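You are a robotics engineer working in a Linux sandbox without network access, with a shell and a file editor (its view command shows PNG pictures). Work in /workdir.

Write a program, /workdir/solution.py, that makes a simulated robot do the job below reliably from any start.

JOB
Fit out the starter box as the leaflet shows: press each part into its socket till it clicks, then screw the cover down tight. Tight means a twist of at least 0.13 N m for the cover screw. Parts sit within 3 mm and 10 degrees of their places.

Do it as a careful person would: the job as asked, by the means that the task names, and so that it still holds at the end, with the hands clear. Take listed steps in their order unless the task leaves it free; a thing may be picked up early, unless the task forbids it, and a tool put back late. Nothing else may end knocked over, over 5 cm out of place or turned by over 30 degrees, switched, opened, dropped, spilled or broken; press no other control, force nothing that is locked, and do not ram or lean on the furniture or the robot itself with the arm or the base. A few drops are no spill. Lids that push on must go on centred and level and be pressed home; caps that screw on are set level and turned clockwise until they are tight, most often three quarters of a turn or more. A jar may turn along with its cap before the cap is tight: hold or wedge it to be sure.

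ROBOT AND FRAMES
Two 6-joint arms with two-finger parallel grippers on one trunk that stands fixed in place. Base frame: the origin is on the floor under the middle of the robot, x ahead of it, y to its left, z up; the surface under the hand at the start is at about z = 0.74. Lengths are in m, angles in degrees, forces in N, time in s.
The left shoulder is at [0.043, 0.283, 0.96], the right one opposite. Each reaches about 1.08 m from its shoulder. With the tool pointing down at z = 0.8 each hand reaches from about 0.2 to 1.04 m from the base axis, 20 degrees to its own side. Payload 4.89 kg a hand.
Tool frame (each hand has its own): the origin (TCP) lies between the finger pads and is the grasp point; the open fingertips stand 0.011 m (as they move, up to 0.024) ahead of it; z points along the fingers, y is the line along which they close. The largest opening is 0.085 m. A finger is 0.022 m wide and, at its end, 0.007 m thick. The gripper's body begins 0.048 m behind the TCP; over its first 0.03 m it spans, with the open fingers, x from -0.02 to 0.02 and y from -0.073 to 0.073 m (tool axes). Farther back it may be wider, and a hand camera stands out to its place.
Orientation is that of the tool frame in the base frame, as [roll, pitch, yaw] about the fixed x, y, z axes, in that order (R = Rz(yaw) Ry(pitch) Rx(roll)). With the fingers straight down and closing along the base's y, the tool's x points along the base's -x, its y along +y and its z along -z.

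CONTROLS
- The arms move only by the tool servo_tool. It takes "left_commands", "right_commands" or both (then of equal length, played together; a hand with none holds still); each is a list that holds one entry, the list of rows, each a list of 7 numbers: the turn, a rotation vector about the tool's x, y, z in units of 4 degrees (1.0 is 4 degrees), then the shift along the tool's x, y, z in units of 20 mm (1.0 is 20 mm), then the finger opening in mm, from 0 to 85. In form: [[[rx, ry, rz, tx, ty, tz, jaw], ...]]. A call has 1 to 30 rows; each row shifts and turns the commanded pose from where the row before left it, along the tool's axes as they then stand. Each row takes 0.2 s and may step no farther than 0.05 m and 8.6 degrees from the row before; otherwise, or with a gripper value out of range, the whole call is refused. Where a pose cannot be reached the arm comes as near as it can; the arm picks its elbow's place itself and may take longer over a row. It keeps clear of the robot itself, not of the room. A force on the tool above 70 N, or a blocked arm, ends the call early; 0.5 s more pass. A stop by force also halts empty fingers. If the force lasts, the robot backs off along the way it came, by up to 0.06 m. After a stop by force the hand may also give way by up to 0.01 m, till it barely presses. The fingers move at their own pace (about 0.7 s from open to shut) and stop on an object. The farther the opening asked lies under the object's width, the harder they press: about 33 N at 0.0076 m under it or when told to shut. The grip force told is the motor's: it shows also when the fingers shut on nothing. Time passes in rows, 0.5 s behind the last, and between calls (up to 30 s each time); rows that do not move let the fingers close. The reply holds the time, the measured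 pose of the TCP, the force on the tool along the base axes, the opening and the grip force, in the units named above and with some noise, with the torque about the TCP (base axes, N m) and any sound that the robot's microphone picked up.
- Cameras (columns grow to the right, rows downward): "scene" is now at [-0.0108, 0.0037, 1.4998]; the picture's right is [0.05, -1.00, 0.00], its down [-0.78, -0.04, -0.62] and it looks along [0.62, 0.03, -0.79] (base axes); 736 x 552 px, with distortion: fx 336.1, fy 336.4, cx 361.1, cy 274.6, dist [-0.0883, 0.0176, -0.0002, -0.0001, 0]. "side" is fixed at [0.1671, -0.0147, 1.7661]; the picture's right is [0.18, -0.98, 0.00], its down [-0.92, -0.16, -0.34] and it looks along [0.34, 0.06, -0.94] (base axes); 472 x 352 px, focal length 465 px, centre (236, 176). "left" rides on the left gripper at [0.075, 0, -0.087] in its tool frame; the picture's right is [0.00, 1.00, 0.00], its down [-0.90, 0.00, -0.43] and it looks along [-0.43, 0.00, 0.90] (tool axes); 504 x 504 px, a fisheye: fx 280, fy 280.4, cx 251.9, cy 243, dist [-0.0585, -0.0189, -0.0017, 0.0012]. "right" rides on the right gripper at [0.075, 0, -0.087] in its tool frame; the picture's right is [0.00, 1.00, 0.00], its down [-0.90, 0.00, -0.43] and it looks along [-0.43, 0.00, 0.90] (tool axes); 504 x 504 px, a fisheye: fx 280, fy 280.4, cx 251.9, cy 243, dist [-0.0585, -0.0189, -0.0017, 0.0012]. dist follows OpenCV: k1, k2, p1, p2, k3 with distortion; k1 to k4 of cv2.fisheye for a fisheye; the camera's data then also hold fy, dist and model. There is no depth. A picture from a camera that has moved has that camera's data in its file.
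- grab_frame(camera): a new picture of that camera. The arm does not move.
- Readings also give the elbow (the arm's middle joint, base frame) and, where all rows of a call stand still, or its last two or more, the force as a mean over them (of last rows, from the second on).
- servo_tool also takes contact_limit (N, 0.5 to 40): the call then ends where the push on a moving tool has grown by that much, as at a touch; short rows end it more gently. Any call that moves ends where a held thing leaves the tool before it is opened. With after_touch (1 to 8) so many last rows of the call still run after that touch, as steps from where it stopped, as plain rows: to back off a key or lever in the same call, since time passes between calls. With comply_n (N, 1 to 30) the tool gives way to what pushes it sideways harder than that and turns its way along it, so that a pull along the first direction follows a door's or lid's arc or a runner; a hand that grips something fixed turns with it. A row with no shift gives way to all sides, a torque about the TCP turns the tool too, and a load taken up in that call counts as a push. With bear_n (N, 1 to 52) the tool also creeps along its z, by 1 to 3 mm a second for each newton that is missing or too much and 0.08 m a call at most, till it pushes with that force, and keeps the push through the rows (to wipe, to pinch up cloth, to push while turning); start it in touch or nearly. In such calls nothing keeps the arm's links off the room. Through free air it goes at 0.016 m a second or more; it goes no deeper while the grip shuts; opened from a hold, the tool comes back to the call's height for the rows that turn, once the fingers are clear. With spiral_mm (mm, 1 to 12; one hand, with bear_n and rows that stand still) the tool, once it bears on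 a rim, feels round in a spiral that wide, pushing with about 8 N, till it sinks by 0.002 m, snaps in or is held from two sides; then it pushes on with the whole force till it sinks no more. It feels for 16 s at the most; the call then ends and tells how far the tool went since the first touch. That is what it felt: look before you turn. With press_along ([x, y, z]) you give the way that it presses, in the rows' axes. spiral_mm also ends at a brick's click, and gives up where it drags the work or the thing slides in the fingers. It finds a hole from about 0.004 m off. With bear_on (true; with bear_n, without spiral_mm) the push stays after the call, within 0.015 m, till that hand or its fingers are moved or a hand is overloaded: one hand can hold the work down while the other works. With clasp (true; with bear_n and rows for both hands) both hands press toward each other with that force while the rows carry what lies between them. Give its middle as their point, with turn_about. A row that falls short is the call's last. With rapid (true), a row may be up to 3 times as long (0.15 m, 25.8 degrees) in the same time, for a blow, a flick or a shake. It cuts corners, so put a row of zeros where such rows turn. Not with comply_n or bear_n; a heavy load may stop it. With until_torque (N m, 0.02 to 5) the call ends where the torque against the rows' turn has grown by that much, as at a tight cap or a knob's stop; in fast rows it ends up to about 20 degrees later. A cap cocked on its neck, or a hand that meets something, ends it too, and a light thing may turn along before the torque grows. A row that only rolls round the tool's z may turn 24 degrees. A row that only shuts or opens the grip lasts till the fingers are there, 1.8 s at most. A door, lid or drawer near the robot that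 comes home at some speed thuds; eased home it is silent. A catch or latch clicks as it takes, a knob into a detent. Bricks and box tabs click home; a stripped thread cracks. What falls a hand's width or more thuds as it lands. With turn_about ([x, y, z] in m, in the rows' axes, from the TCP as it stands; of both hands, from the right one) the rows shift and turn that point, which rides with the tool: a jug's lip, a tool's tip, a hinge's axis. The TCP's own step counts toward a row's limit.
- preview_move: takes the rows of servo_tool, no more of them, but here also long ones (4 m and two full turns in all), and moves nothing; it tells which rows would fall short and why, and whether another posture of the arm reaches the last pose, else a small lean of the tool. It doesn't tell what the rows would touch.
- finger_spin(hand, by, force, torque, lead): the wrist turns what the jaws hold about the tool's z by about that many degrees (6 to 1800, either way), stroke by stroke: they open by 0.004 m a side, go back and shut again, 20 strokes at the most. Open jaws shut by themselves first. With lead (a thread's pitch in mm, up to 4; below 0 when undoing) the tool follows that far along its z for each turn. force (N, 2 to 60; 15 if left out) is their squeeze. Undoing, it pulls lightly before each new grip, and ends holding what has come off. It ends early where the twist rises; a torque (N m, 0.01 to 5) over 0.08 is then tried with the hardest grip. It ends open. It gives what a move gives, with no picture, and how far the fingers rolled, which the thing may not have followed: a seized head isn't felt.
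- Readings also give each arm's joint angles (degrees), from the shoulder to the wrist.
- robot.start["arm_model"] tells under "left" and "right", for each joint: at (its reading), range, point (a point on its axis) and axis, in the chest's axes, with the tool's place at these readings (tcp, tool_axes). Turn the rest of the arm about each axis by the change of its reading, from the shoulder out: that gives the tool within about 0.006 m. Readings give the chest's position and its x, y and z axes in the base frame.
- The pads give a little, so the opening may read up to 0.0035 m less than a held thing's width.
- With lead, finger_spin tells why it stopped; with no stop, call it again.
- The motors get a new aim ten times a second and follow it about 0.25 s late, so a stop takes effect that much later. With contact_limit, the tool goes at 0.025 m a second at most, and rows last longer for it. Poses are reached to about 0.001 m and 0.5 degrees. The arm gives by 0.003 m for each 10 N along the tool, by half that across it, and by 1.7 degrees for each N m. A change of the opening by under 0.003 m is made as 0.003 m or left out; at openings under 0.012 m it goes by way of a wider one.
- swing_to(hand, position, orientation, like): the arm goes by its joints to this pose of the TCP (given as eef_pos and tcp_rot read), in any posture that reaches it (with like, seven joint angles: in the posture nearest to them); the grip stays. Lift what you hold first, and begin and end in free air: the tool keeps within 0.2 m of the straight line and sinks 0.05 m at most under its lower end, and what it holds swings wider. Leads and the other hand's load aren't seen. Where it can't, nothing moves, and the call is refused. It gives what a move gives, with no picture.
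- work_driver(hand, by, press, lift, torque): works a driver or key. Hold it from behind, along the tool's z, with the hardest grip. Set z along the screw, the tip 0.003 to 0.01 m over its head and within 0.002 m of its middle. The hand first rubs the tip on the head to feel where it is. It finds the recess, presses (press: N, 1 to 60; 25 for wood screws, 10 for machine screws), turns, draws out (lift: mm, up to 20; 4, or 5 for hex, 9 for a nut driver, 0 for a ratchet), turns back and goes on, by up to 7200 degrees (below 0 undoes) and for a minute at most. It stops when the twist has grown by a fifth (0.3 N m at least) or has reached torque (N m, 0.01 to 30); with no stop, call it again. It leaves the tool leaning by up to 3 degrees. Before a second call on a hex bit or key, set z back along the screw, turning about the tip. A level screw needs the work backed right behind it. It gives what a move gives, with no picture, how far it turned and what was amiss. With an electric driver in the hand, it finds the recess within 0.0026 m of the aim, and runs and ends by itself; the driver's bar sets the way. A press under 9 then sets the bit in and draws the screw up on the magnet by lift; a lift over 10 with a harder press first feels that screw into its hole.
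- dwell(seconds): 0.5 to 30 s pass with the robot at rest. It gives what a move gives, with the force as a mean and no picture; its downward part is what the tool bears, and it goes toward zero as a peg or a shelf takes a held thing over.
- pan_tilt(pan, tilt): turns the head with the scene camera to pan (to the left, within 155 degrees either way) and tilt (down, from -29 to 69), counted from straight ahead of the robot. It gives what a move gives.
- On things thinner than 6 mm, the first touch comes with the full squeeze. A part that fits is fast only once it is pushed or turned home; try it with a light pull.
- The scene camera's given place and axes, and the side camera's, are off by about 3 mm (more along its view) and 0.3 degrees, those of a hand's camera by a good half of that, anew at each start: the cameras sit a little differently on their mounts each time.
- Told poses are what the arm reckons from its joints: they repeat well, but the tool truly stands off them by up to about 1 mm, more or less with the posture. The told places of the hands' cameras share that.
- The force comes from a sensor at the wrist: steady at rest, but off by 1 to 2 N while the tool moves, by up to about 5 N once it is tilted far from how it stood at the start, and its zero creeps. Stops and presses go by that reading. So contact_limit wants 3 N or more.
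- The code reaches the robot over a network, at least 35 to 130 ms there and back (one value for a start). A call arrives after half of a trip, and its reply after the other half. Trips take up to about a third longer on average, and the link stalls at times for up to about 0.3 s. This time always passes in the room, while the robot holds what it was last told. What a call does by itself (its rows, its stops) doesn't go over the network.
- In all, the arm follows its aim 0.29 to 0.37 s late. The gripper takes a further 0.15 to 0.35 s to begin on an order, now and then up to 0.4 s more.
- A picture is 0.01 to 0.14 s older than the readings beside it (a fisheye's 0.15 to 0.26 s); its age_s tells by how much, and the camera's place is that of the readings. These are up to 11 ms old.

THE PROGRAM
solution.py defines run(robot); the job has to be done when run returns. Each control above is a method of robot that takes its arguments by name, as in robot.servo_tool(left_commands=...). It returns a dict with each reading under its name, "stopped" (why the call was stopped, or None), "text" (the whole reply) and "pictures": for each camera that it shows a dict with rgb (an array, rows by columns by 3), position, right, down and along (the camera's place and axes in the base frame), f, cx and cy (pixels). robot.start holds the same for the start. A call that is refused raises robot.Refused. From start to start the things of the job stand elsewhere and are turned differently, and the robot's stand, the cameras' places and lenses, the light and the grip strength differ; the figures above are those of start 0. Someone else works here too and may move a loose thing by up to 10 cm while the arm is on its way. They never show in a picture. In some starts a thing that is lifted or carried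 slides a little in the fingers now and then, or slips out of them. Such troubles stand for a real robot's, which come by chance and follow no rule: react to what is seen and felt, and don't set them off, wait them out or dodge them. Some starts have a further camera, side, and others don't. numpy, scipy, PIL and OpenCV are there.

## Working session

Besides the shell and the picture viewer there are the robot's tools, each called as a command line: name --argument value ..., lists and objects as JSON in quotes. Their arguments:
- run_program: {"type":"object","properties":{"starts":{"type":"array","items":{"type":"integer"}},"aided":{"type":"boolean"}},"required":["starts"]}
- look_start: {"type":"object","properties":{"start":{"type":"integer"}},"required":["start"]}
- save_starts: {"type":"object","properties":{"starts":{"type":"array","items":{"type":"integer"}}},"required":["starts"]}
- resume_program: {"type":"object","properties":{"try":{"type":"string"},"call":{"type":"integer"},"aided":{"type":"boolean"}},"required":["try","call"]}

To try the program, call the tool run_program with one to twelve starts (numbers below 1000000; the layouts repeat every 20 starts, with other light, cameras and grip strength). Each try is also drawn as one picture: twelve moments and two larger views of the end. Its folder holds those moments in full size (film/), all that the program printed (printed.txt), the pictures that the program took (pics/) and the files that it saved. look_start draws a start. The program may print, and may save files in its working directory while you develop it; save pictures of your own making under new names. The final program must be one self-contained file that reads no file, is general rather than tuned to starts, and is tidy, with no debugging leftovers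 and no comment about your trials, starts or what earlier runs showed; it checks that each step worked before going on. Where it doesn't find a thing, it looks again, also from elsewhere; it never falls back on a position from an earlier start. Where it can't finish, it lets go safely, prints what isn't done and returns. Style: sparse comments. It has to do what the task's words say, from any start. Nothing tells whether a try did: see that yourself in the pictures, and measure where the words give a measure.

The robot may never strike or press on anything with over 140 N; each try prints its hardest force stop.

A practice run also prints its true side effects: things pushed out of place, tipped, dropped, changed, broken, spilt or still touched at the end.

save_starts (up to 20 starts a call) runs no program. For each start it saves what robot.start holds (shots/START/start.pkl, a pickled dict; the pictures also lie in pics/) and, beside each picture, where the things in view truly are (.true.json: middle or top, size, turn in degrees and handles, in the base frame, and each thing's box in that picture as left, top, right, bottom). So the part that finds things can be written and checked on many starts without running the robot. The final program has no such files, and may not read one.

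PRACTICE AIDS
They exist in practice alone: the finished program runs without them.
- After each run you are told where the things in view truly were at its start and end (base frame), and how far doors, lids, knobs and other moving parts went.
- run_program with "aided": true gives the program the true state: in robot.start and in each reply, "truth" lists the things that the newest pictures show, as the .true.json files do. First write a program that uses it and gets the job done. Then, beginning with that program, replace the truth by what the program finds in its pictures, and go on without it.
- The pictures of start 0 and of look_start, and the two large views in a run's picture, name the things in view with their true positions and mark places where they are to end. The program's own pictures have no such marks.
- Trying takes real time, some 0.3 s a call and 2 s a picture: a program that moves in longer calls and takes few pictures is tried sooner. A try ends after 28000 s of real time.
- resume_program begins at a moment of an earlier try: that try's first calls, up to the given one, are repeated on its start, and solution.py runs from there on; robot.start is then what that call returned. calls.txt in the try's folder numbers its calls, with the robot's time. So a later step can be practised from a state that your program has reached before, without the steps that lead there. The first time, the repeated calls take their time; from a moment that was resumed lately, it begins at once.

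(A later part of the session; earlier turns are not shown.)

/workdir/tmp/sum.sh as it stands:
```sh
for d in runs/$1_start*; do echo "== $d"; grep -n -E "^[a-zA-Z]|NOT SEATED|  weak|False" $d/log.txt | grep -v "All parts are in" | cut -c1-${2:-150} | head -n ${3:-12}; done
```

run_program --starts '[36,37,38,39,40]' --aided true

```text
start 36: the program ran to its end; ended at 2259 s after 757 calls; force stops 0; side effects: none; picture: runs/034_start36/film.png
truly, at the start (base frame, m): starter cover middle [0.57, 0.29, 0.798], turned 0.0 degrees; start capacitor middle [0.646, -0.148, 0.774], turned 175.0 degrees; air switch middle [0.716, -0.258, 0.755], turned -28.0 degrees; start relay middle [0.712, -0.328, 0.751], turned 45.0 degrees; surge module middle [0.636, -0.09, 0.766], turned 45.0 degrees; overload breaker middle [0.564, -0.34, 0.748], turned -66.0 degrees; red jumper middle [0.49, -0.238, 0.764], turned 18.0 degrees; yellow jumper middle [0.408, -0.149, 0.747], turned -57.0 degrees; green jumper middle [0.426, -0.04, 0.747], turned 91.0 degrees; cartridge fuse middle [0.57, -0.217, 0.768], turned 0.0 degrees; cartridge fuse middle [0.57, -0.271, 0.768], turned 0.0 degrees; cover screw middle [0.498, 0.192, 0.772], turned -90.0 degrees; cover screw middle [0.498, -0.11, 0.772], turned -90.0 degrees; starter base middle [0.545, 0.045, 0.793], turned -90.0 degrees; starter kit board middle [0.57, 0.045, 0.755], turned -90.0 degrees; starter box leaflet middle [0.842, 0.077, 0.873], turned -85.0 degrees
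truly, at the end (base frame, m): starter cover middle [0.544, 0.044, 0.812], turned -90.0 degrees; start capacitor middle [0.575, 0.108, 0.795], turned -71.0 degrees; air switch middle [0.569, 0.055, 0.784], turned -91.0 degrees; start relay middle [0.573, 0.007, 0.787], turned -90.0 degrees; surge module middle [0.575, -0.03, 0.79], turned -90.0 degrees; overload breaker middle [0.512, -0.032, 0.788], turned -90.0 degrees; red jumper middle [0.511, 0.055, 0.781], turned -90.0 degrees; yellow jumper middle [0.511, 0.027, 0.781], turned 90.0 degrees; green jumper middle [0.511, -0.001, 0.781], turned 90.0 degrees; cartridge fuse middle [0.501, 0.103, 0.78], turned -90.0 degrees; cartridge fuse middle [0.53, 0.103, 0.78], turned -90.0 degrees; cover screw middle [0.545, 0.143, 0.834], turned -126.0 degrees; cover screw middle [0.545, -0.053, 0.834], turned 83.0 degrees; crumpled work shirt middle [0.629, 0.532, 0.786], its own corners (two of the hem, then the upper outer ends) [[0.586, 0.433, 0.742], [0.605, 0.465, 0.741], [0.669, 0.435, 0.771], [0.655, 0.436, 0.744]], the middle of its top edge [0.65, 0.59, 0.819], 13% lying open; shop towel middle [0.646, -0.483, 0.756], its own corners [[0.672, -0.504, 0.741], [0.706, -0.416, 0.772], [0.666, -0.375, 0.741], [0.547, -0.589, 0.741]], 27% lying open
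seated xxxxxxxxxxxxx

start 37: the program ran to its end; ended at 2144 s after 736 calls; force stops 0; side effects: none; picture: runs/034_start37/film.png
truly, at the start (base frame, m): starter cover middle [0.62, 0.24, 0.798], turned 0.0 degrees; start capacitor middle [0.713, -0.024, 0.774], turned -113.0 degrees; air switch middle [0.606, -0.165, 0.771], turned -53.0 degrees; start relay middle [0.792, -0.31, 0.751], turned -150.0 degrees; surge module middle [0.668, -0.388, 0.749], turned 44.0 degrees; overload breaker middle [0.668, -0.148, 0.765], turned 170.0 degrees; red jumper middle [0.467, -0.341, 0.747], turned 121.0 degrees; yellow jumper middle [0.456, -0.116, 0.747], turned -169.0 degrees; green jumper middle [0.477, -0.226, 0.747], turned 32.0 degrees; cartridge fuse middle [0.62, -0.267, 0.768], turned 0.0 degrees; cartridge fuse middle [0.62, -0.321, 0.768], turned 0.0 degrees; cover screw middle [0.548, 0.142, 0.772], turned -90.0 degrees; cover screw middle [0.548, -0.16, 0.772], turned -90.0 degrees; shop towel middle [0.696, -0.533, 0.756], its own corners [[0.722, -0.554, 0.741], [0.756, -0.466, 0.772], [0.716, -0.425, 0.741], [0.597, -0.639, 0.741]], 27% lying open; starter base middle [0.595, -0.005, 0.793], turned -90.0 degrees; starter kit board middle [0.62, -0.005, 0.755], turned -90.0 degrees
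truly, at the end (base frame, m): starter cover middle [0.595, -0.005, 0.812], turned -90.0 degrees; start capacitor middle [0.625, 0.059, 0.795], turned -177.0 degrees; air switch middle [0.619, 0.005, 0.784], turned -90.0 degrees; start relay middle [0.623, -0.043, 0.787], turned -89.0 degrees; surge module middle [0.625, -0.079, 0.79], turned 89.0 degrees; overload breaker middle [0.562, -0.082, 0.788], turned 90.0 degrees; red jumper middle [0.561, 0.005, 0.781], turned 90.0 degrees; yellow jumper middle [0.561, -0.023, 0.781], turned 90.0 degrees; green jumper middle [0.561, -0.051, 0.781], turned -90.0 degrees; cartridge fuse middle [0.551, 0.053, 0.78], turned 89.0 degrees; cartridge fuse middle [0.58, 0.053, 0.78], turned -90.0 degrees; cover screw middle [0.595, 0.093, 0.834], turned 37.0 degrees; cover screw middle [0.595, -0.103, 0.834], turned -20.0 degrees; crumpled work shirt middle [0.679, 0.482, 0.786], its own corners (two of the hem, then the upper outer ends) [[0.636, 0.383, 0.742], [0.655, 0.415, 0.741], [0.719, 0.385, 0.771], [0.705, 0.386, 0.744]], the middle of its top edge [0.7, 0.54, 0.819], 13% lying open
seated xxxxxxxxxxxxx

start 38: the program ran to its end; ended at 2201 s after 747 calls; force stops 0; side effects: none; picture: runs/034_start38/film.png
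truly, at the start (base frame, m): starter cover middle [0.561, 0.199, 0.798], turned 0.0 degrees; start capacitor middle [0.661, -0.154, 0.774], turned 138.0 degrees; air switch middle [0.667, -0.293, 0.771], turned 0.0 degrees; start relay middle [0.591, -0.45, 0.751], turned -74.0 degrees; surge module middle [0.734, -0.393, 0.749], turned -142.0 degrees; overload breaker middle [0.604, -0.215, 0.765], turned -178.0 degrees; red jumper middle [0.451, -0.267, 0.764], turned 171.0 degrees; yellow jumper middle [0.434, -0.116, 0.747], turned 107.0 degrees; green jumper middle [0.423, -0.199, 0.747], turned 7.0 degrees; cartridge fuse middle [0.57, -0.317, 0.768], turned 0.0 degrees; cartridge fuse middle [0.57, -0.371, 0.768], turned 0.0 degrees; cover screw middle [0.498, 0.092, 0.772], turned -90.0 degrees; cover screw middle [0.498, -0.21, 0.772], turned -90.0 degrees; starter base middle [0.545, -0.055, 0.793], turned -90.0 degrees; starter kit board middle [0.57, -0.055, 0.755], turned -90.0 degrees; shop towel middle [0.646, -0.582, 0.756], its own corners [[0.672, -0.604, 0.741], [0.706, -0.515, 0.772], [0.666, -0.475, 0.741], [0.548, -0.689, 0.741]], 27% lying open
truly, at the end (base frame, m): starter cover middle [0.544, -0.055, 0.812], turned 90.0 degrees; start capacitor middle [0.575, 0.009, 0.795], turned 83.0 degrees; air switch middle [0.569, -0.045, 0.784], turned -90.0 degrees; start relay middle [0.573, -0.093, 0.787], turned -90.0 degrees; surge module middle [0.575, -0.129, 0.79], turned 90.0 degrees; overload breaker middle [0.512, -0.132, 0.788], turned 89.0 degrees; red jumper middle [0.511, -0.045, 0.781], turned 90.0 degrees; yellow jumper middle [0.511, -0.073, 0.781], turned 90.0 degrees; green jumper middle [0.511, -0.101, 0.781], turned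 90.0 degrees; cartridge fuse middle [0.501, 0.003, 0.78], turned 90.0 degrees; cartridge fuse middle [0.53, 0.003, 0.78], turned -90.0 degrees; cover screw middle [0.545, 0.043, 0.834], turned 131.0 degrees; cover screw middle [0.545, -0.153, 0.834], turned -139.0 degrees; crumpled work shirt middle [0.629, 0.432, 0.786], its own corners (two of the hem, then the upper outer ends) [[0.586, 0.334, 0.742], [0.605, 0.365, 0.741], [0.668, 0.335, 0.771], [0.654, 0.336, 0.744]], the middle of its top edge [0.65, 0.49, 0.819], 13% lying open; shop towel middle [0.646, -0.582, 0.756], its own corners [[0.672, -0.604, 0.741], [0.706, -0.515, 0.772], [0.666, -0.475, 0.741], [0.548, -0.689, 0.741]], 27% lying open
seated xxxxxxxxxxxxx

start 39: the program ran to its end; ended at 2177 s after 729 calls; force stops 0; side effects: none; picture: runs/034_start39/film.png
truly, at the start (base frame, m): starter cover middle [0.62, 0.39, 0.798], turned 0.0 degrees; start capacitor middle [0.718, 0.173, 0.774], turned 122.0 degrees; air switch middle [0.713, -0.109, 0.771], turned -71.0 degrees; start relay middle [0.723, -0.199, 0.768], turned -99.0 degrees; surge module middle [0.697, -0.029, 0.766], turned 73.0 degrees; overload breaker middle [0.648, -0.075, 0.765], turned -179.0 degrees; red jumper middle [0.49, 0.075, 0.756], turned 180.0 degrees; yellow jumper middle [0.459, -0.036, 0.747], turned -137.0 degrees; green jumper middle [0.474, 0.006, 0.752], turned -173.0 degrees; cartridge fuse middle [0.62, -0.117, 0.768], turned 0.0 degrees; cartridge fuse middle [0.62, -0.171, 0.768], turned 0.0 degrees; cover screw middle [0.548, 0.292, 0.772], turned -90.0 degrees; cover screw middle [0.548, -0.01, 0.772], turned -90.0 degrees; starter base middle [0.595, 0.145, 0.793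], turned -90.0 degrees; shop towel middle [0.696, -0.383, 0.756], its own corners [[0.722, -0.404, 0.741], [0.756, -0.316, 0.772], [0.716, -0.275, 0.741], [0.597, -0.489, 0.741]], 27% lying open; starter kit board middle [0.62, 0.145, 0.755], turned -90.0 degrees
truly, at the end (base frame, m): starter cover middle [0.595, 0.145, 0.812], turned -90.0 degrees; start capacitor middle [0.625, 0.209, 0.795], turned 141.0 degrees; air switch middle [0.619, 0.155, 0.784], turned -91.0 degrees; start relay middle [0.623, 0.107, 0.787], turned -90.0 degrees; surge module middle [0.625, 0.071, 0.79], turned -90.0 degrees; overload breaker middle [0.562, 0.068, 0.788], turned 90.0 degrees; red jumper middle [0.561, 0.155, 0.781], turned 90.0 degrees; yellow jumper middle [0.561, 0.127, 0.781], turned 90.0 degrees; green jumper middle [0.561, 0.099, 0.781], turned 90.0 degrees; cartridge fuse middle [0.551, 0.203, 0.78], turned 90.0 degrees; cartridge fuse middle [0.58, 0.203, 0.78], turned -90.0 degrees; cover screw middle [0.595, 0.243, 0.834], turned -14.0 degrees; cover screw middle [0.595, 0.047, 0.834], turned 83.0 degrees; shop towel middle [0.696, -0.383, 0.756], its own corners [[0.722, -0.404, 0.741], [0.756, -0.316, 0.772], [0.716, -0.275, 0.741], [0.597, -0.489, 0.741]], 27% lying open
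seated xxxxxxxxxxxxx

start 40: the program ran to its end; ended at 2425 s after 792 calls; force stops 0; side effects: none; picture: runs/034_start40/film.png
truly, at the start (base frame, m): starter cover middle [0.575, 0.332, 0.798], turned 4.0 degrees; start capacitor middle [0.633, -0.34, 0.757], turned 133.0 degrees; air switch middle [0.735, -0.24, 0.758], turned 168.0 degrees; start relay middle [0.677, -0.068, 0.768], turned 10.0 degrees; surge module middle [0.678, 0.003, 0.766], turned -91.0 degrees; overload breaker middle [0.708, -0.314, 0.748], turned 43.0 degrees; red jumper middle [0.514, -0.236, 0.764], turned 153.0 degrees; yellow jumper middle [0.411, -0.202, 0.747], turned -102.0 degrees; green jumper middle [0.458, -0.206, 0.764], turned 127.0 degrees; cartridge fuse middle [0.57, -0.217, 0.768], turned 0.0 degrees; cartridge fuse middle [0.57, -0.271, 0.768], turned 0.0 degrees; cover screw middle [0.498, 0.192, 0.772], turned -90.0 degrees; cover screw middle [0.498, -0.11, 0.772], turned -90.0 degrees; starter base middle [0.545, 0.045, 0.793], turned -90.0 degrees; starter kit board middle [0.57, 0.045, 0.755], turned -90.0 degrees; shop towel middle [0.646, -0.482, 0.756], its own corners [[0.672, -0.504, 0.741], [0.706, -0.415, 0.772], [0.666, -0.375, 0.741], [0.547, -0.589, 0.741]], 27% lying open
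truly, at the end (base frame, m): starter cover middle [0.545, 0.045, 0.812], turned 90.0 degrees; start capacitor middle [0.575, 0.109, 0.795], turned 67.0 degrees; air switch middle [0.569, 0.055, 0.783], turned -91.0 degrees; start relay middle [0.573, 0.007, 0.787], turned -90.0 degrees; surge module middle [0.575, -0.029, 0.79], turned 90.0 degrees; overload breaker middle [0.512, -0.032, 0.788], turned 90.0 degrees; red jumper middle [0.511, 0.055, 0.781], turned 90.0 degrees; yellow jumper middle [0.511, 0.027, 0.781], turned -90.0 degrees; green jumper middle [0.511, -0.001, 0.781], turned -90.0 degrees; cartridge fuse middle [0.501, 0.103, 0.78], turned 90.0 degrees; cartridge fuse middle [0.53, 0.103, 0.78], turned -90.0 degrees; cover screw middle [0.545, 0.143, 0.834], turned -17.0 degrees; cover screw middle [0.545, -0.053, 0.834], turned 110.0 degrees; crumpled work shirt middle [0.629, 0.532, 0.786], its own corners (two of the hem, then the upper outer ends) [[0.586, 0.434, 0.742], [0.604, 0.465, 0.741], [0.668, 0.435, 0.771], [0.654, 0.436, 0.744]], the middle of its top edge [0.65, 0.59, 0.819], 13% lying open; shop towel middle [0.646, -0.482, 0.756], its own corners [[0.672, -0.504, 0.741], [0.706, -0.415, 0.772], [0.666, -0.375, 0.741], [0.547, -0.589, 0.741]], 27% lying open
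seated xxxxxxxxxxxxx
```

```bash
cd /workdir; bash tmp/sum.sh 034 170 20
```

```text
== runs/034_start36
102:relay: it has been moved
103:  t1286 #110 identify relay n4 False q0.01 ev0.00 none (1s)
== runs/034_start37
== runs/034_start38
== runs/034_start39
== runs/034_start40
2:  t72 #8 identify cover n4 False q0.18 ev0.00 none (4s)
62:  weak air switch 0.30 [ 190.6 -279.4    1.8] up[ 0.5 -0.3 -0.8] err[-3.4  8.9 -2.2] tilt 145/145
```

run_program --starts '[41,42,43,44,45]' --aided true

```text
start 41: the program ran to its end; ended at 2179 s after 758 calls; force stops 0; side effects: none; picture: runs/035_start41/film.png
truly, at the start (base frame, m): starter cover middle [0.57, 0.29, 0.798], turned 0.0 degrees; start capacitor middle [0.652, -0.206, 0.774], turned 87.0 degrees; air switch middle [0.646, -0.341, 0.755], turned 68.0 degrees; start relay middle [0.704, -0.262, 0.761], turned 0.0 degrees; surge module middle [0.665, -0.051, 0.766], turned 18.0 degrees; overload breaker middle [0.578, -0.342, 0.748], turned 165.0 degrees; red jumper middle [0.454, -0.157, 0.764], turned -156.0 degrees; yellow jumper middle [0.424, -0.113, 0.747], turned -137.0 degrees; green jumper middle [0.396, -0.206, 0.75], turned 17.0 degrees; cartridge fuse middle [0.57, -0.217, 0.768], turned 0.0 degrees; cartridge fuse middle [0.57, -0.271, 0.768], turned 0.0 degrees; cover screw middle [0.498, 0.192, 0.772], turned -90.0 degrees; cover screw middle [0.498, -0.11, 0.772], turned -90.0 degrees; starter base middle [0.545, 0.045, 0.793], turned -90.0 degrees; starter kit board middle [0.57, 0.045, 0.755], turned -90.0 degrees; starter box leaflet middle [0.83, 0.127, 0.873], turned -85.0 degrees
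truly, at the end (base frame, m): starter cover middle [0.545, 0.045, 0.812], turned 90.0 degrees; start capacitor middle [0.575, 0.108, 0.796], turned 98.0 degrees; air switch middle [0.569, 0.055, 0.783], turned -91.0 degrees; start relay middle [0.573, 0.007, 0.788], turned -90.0 degrees; surge module middle [0.575, -0.029, 0.79], turned 90.0 degrees; overload breaker middle [0.512, -0.032, 0.788], turned 90.0 degrees; red jumper middle [0.511, 0.055, 0.781], turned -91.0 degrees; yellow jumper middle [0.511, 0.027, 0.781], turned 90.0 degrees; green jumper middle [0.511, -0.001, 0.781], turned -90.0 degrees; cartridge fuse middle [0.501, 0.103, 0.78], turned -90.0 degrees; cartridge fuse middle [0.53, 0.103, 0.78], turned -90.0 degrees; cover screw middle [0.545, 0.143, 0.834], turned -150.0 degrees; cover screw middle [0.545, -0.053, 0.834], turned 177.0 degrees; crumpled work shirt middle [0.629, 0.532, 0.786], its own corners (two of the hem, then the upper outer ends) [[0.586, 0.433, 0.742], [0.605, 0.465, 0.741], [0.669, 0.435, 0.771], [0.655, 0.436, 0.744]], the middle of its top edge [0.65, 0.59, 0.819], 13% lying open; shop towel middle [0.646, -0.483, 0.756], its own corners [[0.672, -0.504, 0.741], [0.706, -0.416, 0.772], [0.666, -0.375, 0.741], [0.547, -0.589, 0.741]], 27% lying open
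seated xxxxxxxxxxxxx

start 42: the program ran to its end; ended at 2146 s after 704 calls; force stops 0; side effects: none; picture: runs/035_start42/film.png
truly, at the start (base frame, m): starter cover middle [0.62, 0.24, 0.798], turned 0.0 degrees; start capacitor middle [0.606, -0.378, 0.757], turned 180.0 degrees; air switch middle [0.695, -0.211, 0.771], turned -127.0 degrees; start relay middle [0.727, -0.394, 0.751], turned 135.0 degrees; surge module middle [0.68, -0.309, 0.766], turned 121.0 degrees; overload breaker middle [0.778, -0.239, 0.748], turned 84.0 degrees; red jumper middle [0.455, -0.353, 0.747], turned 156.0 degrees; yellow jumper middle [0.543, -0.323, 0.764], turned -123.0 degrees; green jumper middle [0.587, -0.223, 0.764], turned -44.0 degrees; cartridge fuse middle [0.62, -0.267, 0.768], turned 0.0 degrees; cartridge fuse middle [0.62, -0.321, 0.768], turned 0.0 degrees; cover screw middle [0.548, 0.142, 0.772], turned -90.0 degrees; cover screw middle [0.548, -0.16, 0.772], turned -90.0 degrees; starter base middle [0.595, -0.005, 0.793], turned -90.0 degrees; starter kit board middle [0.62, -0.005, 0.755], turned -90.0 degrees; starter box leaflet middle [0.894, 0.044, 0.873], turned -90.0 degrees
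truly, at the end (base frame, m): starter cover middle [0.596, -0.005, 0.812], turned -90.0 degrees; start capacitor middle [0.625, 0.059, 0.795], turned 63.0 degrees; air switch middle [0.619, 0.005, 0.783], turned -89.0 degrees; start relay middle [0.623, -0.043, 0.787], turned -89.0 degrees; surge module middle [0.625, -0.078, 0.79], turned 90.0 degrees; overload breaker middle [0.562, -0.082, 0.788], turned -89.0 degrees; red jumper middle [0.561, 0.005, 0.781], turned 90.0 degrees; yellow jumper middle [0.561, -0.023, 0.781], turned -90.0 degrees; green jumper middle [0.561, -0.051, 0.781], turned -90.0 degrees; cartridge fuse middle [0.551, 0.053, 0.78], turned -90.0 degrees; cartridge fuse middle [0.58, 0.053, 0.78], turned 90.0 degrees; cover screw middle [0.595, 0.093, 0.834], turned -102.0 degrees; cover screw middle [0.595, -0.103, 0.834], turned -164.0 degrees; crumpled work shirt middle [0.679, 0.482, 0.786], its own corners (two of the hem, then the upper outer ends) [[0.636, 0.384, 0.742], [0.654, 0.415, 0.741], [0.718, 0.385, 0.771], [0.704, 0.386, 0.744]], the middle of its top edge [0.7, 0.54, 0.819], 13% lying open
seated xxxxxxxxxxxxx

start 43: the program ran to its end; ended at 2221 s after 745 calls; force stops 0; side effects: none; picture: runs/035_start43/film.png
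truly, at the start (base frame, m): starter cover middle [0.57, 0.39, 0.798], turned 0.0 degrees; start capacitor middle [0.68, -0.223, 0.757], turned -78.0 degrees; air switch middle [0.656, -0.038, 0.771], turned -34.0 degrees; start relay middle [0.554, -0.254, 0.751], turned 55.0 degrees; surge module middle [0.68, 0.1, 0.766], turned -26.0 degrees; overload breaker middle [0.681, -0.107, 0.765], turned 5.0 degrees; red jumper middle [0.538, -0.022, 0.764], turned 15.0 degrees; yellow jumper middle [0.433, -0.115, 0.747], turned -160.0 degrees; green jumper middle [0.429, -0.214, 0.752], turned -172.0 degrees; cartridge fuse middle [0.57, -0.117, 0.768], turned 0.0 degrees; cartridge fuse middle [0.57, -0.171, 0.768], turned 0.0 degrees; cover screw middle [0.498, 0.292, 0.772], turned -90.0 degrees; cover screw middle [0.498, -0.01, 0.772], turned -90.0 degrees; starter box leaflet middle [0.825, 0.185, 0.873], turned -92.0 degrees; shop towel middle [0.646, -0.383, 0.756], its own corners [[0.672, -0.404, 0.741], [0.706, -0.316, 0.772], [0.666, -0.275, 0.741], [0.547, -0.489, 0.741]], 27% lying open; starter base middle [0.545, 0.145, 0.793], turned -90.0 degrees
truly, at the end (base frame, m): starter cover middle [0.545, 0.145, 0.812], turned 90.0 degrees; start capacitor middle [0.575, 0.209, 0.795], turned 100.0 degrees; air switch middle [0.569, 0.155, 0.784], turned -89.0 degrees; start relay middle [0.573, 0.107, 0.787], turned -90.0 degrees; surge module middle [0.575, 0.071, 0.79], turned -91.0 degrees; overload breaker middle [0.512, 0.068, 0.788], turned -90.0 degrees; red jumper middle [0.511, 0.155, 0.781], turned 90.0 degrees; yellow jumper middle [0.511, 0.127, 0.781], turned -90.0 degrees; green jumper middle [0.511, 0.099, 0.781], turned -90.0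 degrees; cartridge fuse middle [0.501, 0.203, 0.78], turned 90.0 degrees; cartridge fuse middle [0.53, 0.203, 0.78], turned -90.0 degrees; cover screw middle [0.546, 0.243, 0.834], turned -121.0 degrees; cover screw middle [0.545, 0.047, 0.834], turned -44.0 degrees; shop towel middle [0.646, -0.383, 0.756], its own corners [[0.672, -0.404, 0.741], [0.706, -0.316, 0.772], [0.666, -0.275, 0.741], [0.547, -0.489, 0.741]], 27% lying open; crumpled work shirt middle [0.629, 0.632, 0.786], its own corners (two of the hem, then the upper outer ends) [[0.586, 0.533, 0.742], [0.605, 0.565, 0.741], [0.669, 0.535, 0.771], [0.655, 0.536, 0.744]], the middle of its top edge [0.65, 0.69, 0.819], 13% lying open; starter base middle [0.545, 0.145, 0.793], turned -90.0 degrees
seated xxxxxxxxxxxxx

start 44: the program ran to its end; ended at 2371 s after 822 calls; force stops 0; side effects: none; picture: runs/035_start44/film.png
truly, at the start (base frame, m): starter cover middle [0.67, 0.34, 0.798], turned 0.0 degrees; start capacitor middle [0.77, 0.116, 0.774], turned -163.0 degrees; air switch middle [0.683, -0.102, 0.771], turned -167.0 degrees; start relay middle [0.803, -0.269, 0.751], turned -45.0 degrees; surge module middle [0.753, -0.268, 0.758], turned -90.0 degrees; overload breaker middle [0.748, -0.007, 0.765], turned 172.0 degrees; red jumper middle [0.51, -0.094, 0.747], turned -130.0 degrees; yellow jumper middle [0.557, -0.157, 0.764], turned 127.0 degrees; green jumper middle [0.51, -0.04, 0.747], turned 38.0 degrees; cartridge fuse middle [0.67, -0.167, 0.768], turned 0.0 degrees; cartridge fuse middle [0.67, -0.221, 0.768], turned 0.0 degrees; cover screw middle [0.598, 0.242, 0.772], turned -90.0 degrees; cover screw middle [0.598, -0.06, 0.772], turned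 -90.0 degrees; starter base middle [0.645, 0.095, 0.793], turned -90.0 degrees; starter kit board middle [0.67, 0.095, 0.755], turned -90.0 degrees; shop towel middle [0.746, -0.433, 0.756], its own corners [[0.772, -0.454, 0.741], [0.806, -0.366, 0.772], [0.766, -0.325, 0.741], [0.647, -0.539, 0.741]], 27% lying open
truly, at the end (base frame, m): starter cover middle [0.645, 0.094, 0.812], turned -90.0 degrees; start capacitor middle [0.675, 0.159, 0.795], turned -115.0 degrees; air switch middle [0.669, 0.104, 0.784], turned -89.0 degrees; start relay middle [0.673, 0.057, 0.787], turned -90.0 degrees; surge module middle [0.675, 0.021, 0.79], turned -90.0 degrees; overload breaker middle [0.612, 0.018, 0.788], turned 90.0 degrees; red jumper middle [0.611, 0.105, 0.781], turned 90.0 degrees; yellow jumper middle [0.611, 0.077, 0.781], turned 90.0 degrees; green jumper middle [0.611, 0.049, 0.781], turned 90.0 degrees; cartridge fuse middle [0.601, 0.153, 0.78], turned 90.0 degrees; cartridge fuse middle [0.63, 0.153, 0.78], turned -90.0 degrees; cover screw middle [0.645, 0.193, 0.834], turned 165.0 degrees; cover screw middle [0.645, -0.003, 0.834], turned -57.0 degrees
seated xxxxxxxxxxxxx

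start 45: the program ran to its end; ended at 2313 s after 789 calls; force stops 0; side effects: none; picture: runs/035_start45/film.png
truly, at the start (base frame, m): starter cover middle [0.62, 0.24, 0.798], turned 0.0 degrees; start capacitor middle [0.715, -0.105, 0.774], turned -150.0 degrees; air switch middle [0.716, -0.303, 0.771], turned -7.0 degrees; start relay middle [0.735, -0.379, 0.751], turned 152.0 degrees; surge module middle [0.776, -0.252, 0.749], turned 15.0 degrees; overload breaker middle [0.721, -0.012, 0.765], turned 148.0 degrees; red jumper middle [0.535, -0.374, 0.752], turned -6.0 degrees; yellow jumper middle [0.569, -0.384, 0.752], turned -127.0 degrees; green jumper middle [0.549, -0.234, 0.764], turned 119.0 degrees; cartridge fuse middle [0.62, -0.267, 0.768], turned 0.0 degrees; cartridge fuse middle [0.62, -0.321, 0.768], turned 0.0 degrees; cover screw middle [0.548, 0.142, 0.772], turned -90.0 degrees; cover screw middle [0.548, -0.16, 0.772], turned -90.0 degrees; shop towel middle [0.696, -0.533, 0.756], its own corners [[0.722, -0.554, 0.741], [0.756, -0.466, 0.772], [0.716, -0.425, 0.741], [0.597, -0.639, 0.741]], 27% lying open; starter base middle [0.595, -0.005, 0.793], turned -90.0 degrees; starter kit board middle [0.62, -0.005, 0.755], turned -90.0 degrees
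truly, at the end (base frame, m): starter cover middle [0.595, -0.005, 0.812], turned -90.0 degrees; start capacitor middle [0.625, 0.058, 0.795], turned -73.0 degrees; air switch middle [0.619, 0.005, 0.783], turned -91.0 degrees; start relay middle [0.623, -0.043, 0.787], turned -90.0 degrees; surge module middle [0.625, -0.079, 0.79], turned 90.0 degrees; overload breaker middle [0.562, -0.082, 0.788], turned 89.0 degrees; red jumper middle [0.561, 0.005, 0.781], turned 90.0 degrees; yellow jumper middle [0.561, -0.023, 0.781], turned 90.0 degrees; green jumper middle [0.561, -0.051, 0.781], turned 90.0 degrees; cartridge fuse middle [0.551, 0.053, 0.78], turned 90.0 degrees; cartridge fuse middle [0.58, 0.053, 0.78], turned -90.0 degrees; cover screw middle [0.595, 0.093, 0.834], turned -150.0 degrees; cover screw middle [0.595, -0.103, 0.834], turned 170.0 degrees; crumpled work shirt middle [0.679, 0.482, 0.786], its own corners (two of the hem, then the upper outer ends) [[0.636, 0.383, 0.742], [0.655, 0.415, 0.741], [0.719, 0.385, 0.771], [0.705, 0.386, 0.744]], the middle of its top edge [0.7, 0.54, 0.819], 13% lying open
seated xxxxxxxxxxxxx
```

```bash
cd /workdir; bash tmp/sum.sh 035 170 20
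```

```text
== runs/035_start41
92:capacitor: it slipped out of the fingers
93:  t1082 #98 identify capacitor n4 False q0.11 ev0.00 none (11s)
== runs/035_start42
72:  t935 #80 identify air switch n4 False q0.16 ev0.00 none (2s)
== runs/035_start43
79:  t978 #86 install NOT SEATED (18s)
== runs/035_start44
49:red jumper: it has been moved
50:  t681 #63 identify red jumper n4 False q0.00 ev0.00 none (1s)
124:surge module: it slipped out of the fingers
== runs/035_start45
83:capacitor: it slipped out of the fingers
85:capacitor: stopped in row 3 (right hand): the held thing left the tool; the commanded pose is now the measured one
86:  t1047 #91 identify capacitor n4 False q0.17 ev0.00 none (12s)
104:relay: it slipped out of the fingers
122:surge module: it slipped out of the fingers
```

```bash
cd /workdir && sed -n 86,100p runs/035_start41/log.txt | cut -c1-190; echo; sed -n 70,78p runs/035_start42/log.txt | cut -c1-190; echo; sed -n 77,95p runs/035_start45/log.txt | cut -c1-190
```

```text
  t1000 #89 grip right w33.2 (0s)
      t1014 r [-175.  -107.1   22. ] F[ 1.8 -0.1  1. ] w33.2 | stopped in row 16 (right hand): TOUCH; the commanded pose no | 
  t1035 #93 identify capacitor n4 True q0.36 ev4.34 [-175.1 -120.2    8.8] up[-0.  0.  1.] err[-0.7  0.4 -0.8] tilt 0/0 (1s)
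  t1035 #93 choose w34 merit 12.4 tilt 0>0 up[0. 0. 1.] hold[ 0.  0. -9.] room 6.0 6.0 (6s)
  t1060 #94 grip right w33.6 (0s)
      t1061 r [-175.6 -120.7   60.4] F[0.8 0.8 0.2] w0.0 | stopped in row 4 (right hand): the held thing left the tool; | 
capacitor: it slipped out of the fingers
  t1082 #98 identify capacitor n4 False q0.11 ev0.00 none (11s)
  t1115 #102 identify capacitor n4 True q0.13 ev3.99 [-175.2 -119.7   10.5] up[-0. -0.  1.] err[ 0.3 -0.1  0.9] tilt 0/0 (16s)
  t1150 #106 identify capacitor n4 True q0.40 ev4.21 [-175.3 -119.7    8.9] up[ 0. -0.  1.] err[ 0.2 -0.1 -0.7] tilt 0/0 (2s)
  t1150 #106 choose w34 merit 13.1 tilt 0>0 up[0. 0. 1.] hold[-2.1  2.1 -9. ] room 6.0 4.9 (8s)
  t1175 #107 grip right w33.6 (0s)
  t1182 #108 follow_base [ 0.1 -0.3  0. ] tilt 0.0 | ['[ 69.7  39.7 132.5] up[-0.  0.  1.] err[-0.7  0.  -1.1] tilt 0/0'] (0s)
      t1192 r [27.9 64.7 58.5] F[0.7 0.3 0.9] w33.6 | stopped in row 11 (right hand): TOUCH; the commanded pose no | 
  t1192 #108 bring_in high 7.0 (1s)

      t910 r [-33.6 -76.8  59.4] F[-0.3 -0.5  1.3] w15.9 | stopped in row 6 (right hand): it sank and bears again, or i | snap
  t913 #76 install SEATED (1s)
  t935 #80 identify air switch n4 False q0.16 ev0.00 none (2s)
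  t962 #84 identify air switch n4 True q0.57 ev11.55 [  19.  -200.7   12.8] up[ 0. -0.  1.] err[-0.3  0.8 -1. ] tilt 0/0 (5s)
  t983 #88 identify air switch n4 True q0.45 ev9.38 [  19.3 -200.5   13.8] up[0. 0. 1.] err[-0.1  1.1  0. ] tilt 0/0 (4s)
  t983 #88 choose w40 merit 6.7 tilt 0>0 up[0. 0. 1.] hold[-0. -0. -3.] room 6.0 1.0 (0s)
  t1013 #89 grip right w40.0 (0s)
  t1019 #90 follow_base [ 0.2 -0.   0. ] tilt 0.0 | ['[ -3.   41.8 120.1] up[-0. -0.  1.] err[-0.8  0.9 -0.6] tilt 0/1'] (0s)
      t1031 r [30.2 10.3 55. ] F[-0.4  0.1  0.5] w40.0 | stopped in row 11 (right hand): TOUCH; the commanded pose no | 

  t965 #82 bring_in high 8.7 (1s)
      t970 r [30.7  9.5 46.1] F[0.1 0.2 3.3] w39.8 | stopped in row 6 (right hand): it sank and bears again, or i | snap
  t972 #82 install SEATED (1s)
  t994 #86 identify capacitor n4 True q0.54 ev1.35 [ 117.7 -102.6   17.4] up[-0.7  0.7 -0. ] err[ 0.3  0.1 -0. ] tilt 90/90 (2s)
  t994 #86 choose w34 merit 22.5 tilt 45>45 up[0. 0. 1.] hold[ 3.1 -2.9 -4.2] room 5.3 6.0 (3s)
  t1016 #87 grip right w33.1 (0s)
capacitor: it slipped out of the fingers
      t1029 r [-174.4 -109.5   97.4] F[-1.1  1.3 -2.6] w0.0 | stopped in row 3 (right hand): the held thing left the tool; | 
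capacitor: stopped in row 3 (right hand): the held thing left the tool; the commanded pose is now the measured one
  t1047 #91 identify capacitor n4 False q0.17 ev0.00 none (12s)
  t1081 #95 identify capacitor n4 True q0.13 ev4.45 [-170.6 -123.4   10.1] up[0. 0. 1.] err[ 1.1 -0.3  0.7] tilt 0/0 (16s)
  t1116 #99 identify capacitor n4 True q0.41 ev4.42 [-171.  -123.3    8.7] up[-0. -0.  1.] err[ 0.7 -0.2 -0.7] tilt 0/0 (1s)
  t1116 #99 choose w34 merit 14.1 tilt 0>0 up[0. 0. 1.] hold[ 0.  0. -9.] room 6.0 6.0 (7s)
  t1148 #100 grip right w33.5 (0s)
  t1162 #101 follow_base [ 0.8 -0.1  0. ] tilt 0.0 | ['[ 52.3  25.3 132.7] up[-0.  0.  1.] err[-0.3  0.8 -0.7] tilt 0/0'] (0s)
      t1172 r [30.  63.4 60.2] F[-1.9  0.7  0.1] w33.5 | stopped in row 10 (right hand): TOUCH; the commanded pose no | 
  t1172 #101 bring_in high 8.0 (1s)
      t1181 r [29.1 62.6 52. ] F[-0.7 -0.1  2.2] w33.5 | stopped in row 6 (right hand): it sank and bears again, or i | snap
  t1184 #101 install SEATED (1s)
```

```bash
cd /workdir && ls && cat build.sh && wc -l src/*.py && ls runs | tail -20
```

```text
build.sh
data
dev
pics
runs
shots
solution.py
src
src_v1
src_v2
src_v3
start0
tmp
cd /workdir; cat src/*.py > solution.py; [ "$1" = final ] || cat dev/wrap.py $1 >> solution.py; python -c "import ast;ast.parse(open('solution.py').read())"; wc -l solution.py
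  211 src/a_geom.py
  124 src/b_model.py
  253 src/c_vision.py
  190 src/d_find.py
  180 src/e_hand.py
   89 src/f_plan.py
  563 src/g_job.py
 1610 total
028_start28
029_start24
030_start24
031_start24
032_start24
033_start29
033_start30
033_start31
033_start32
033_start35
034_start36
034_start37
034_start38
034_start39
034_start40
035_start41
035_start42
035_start43
035_start44
035_start45
```

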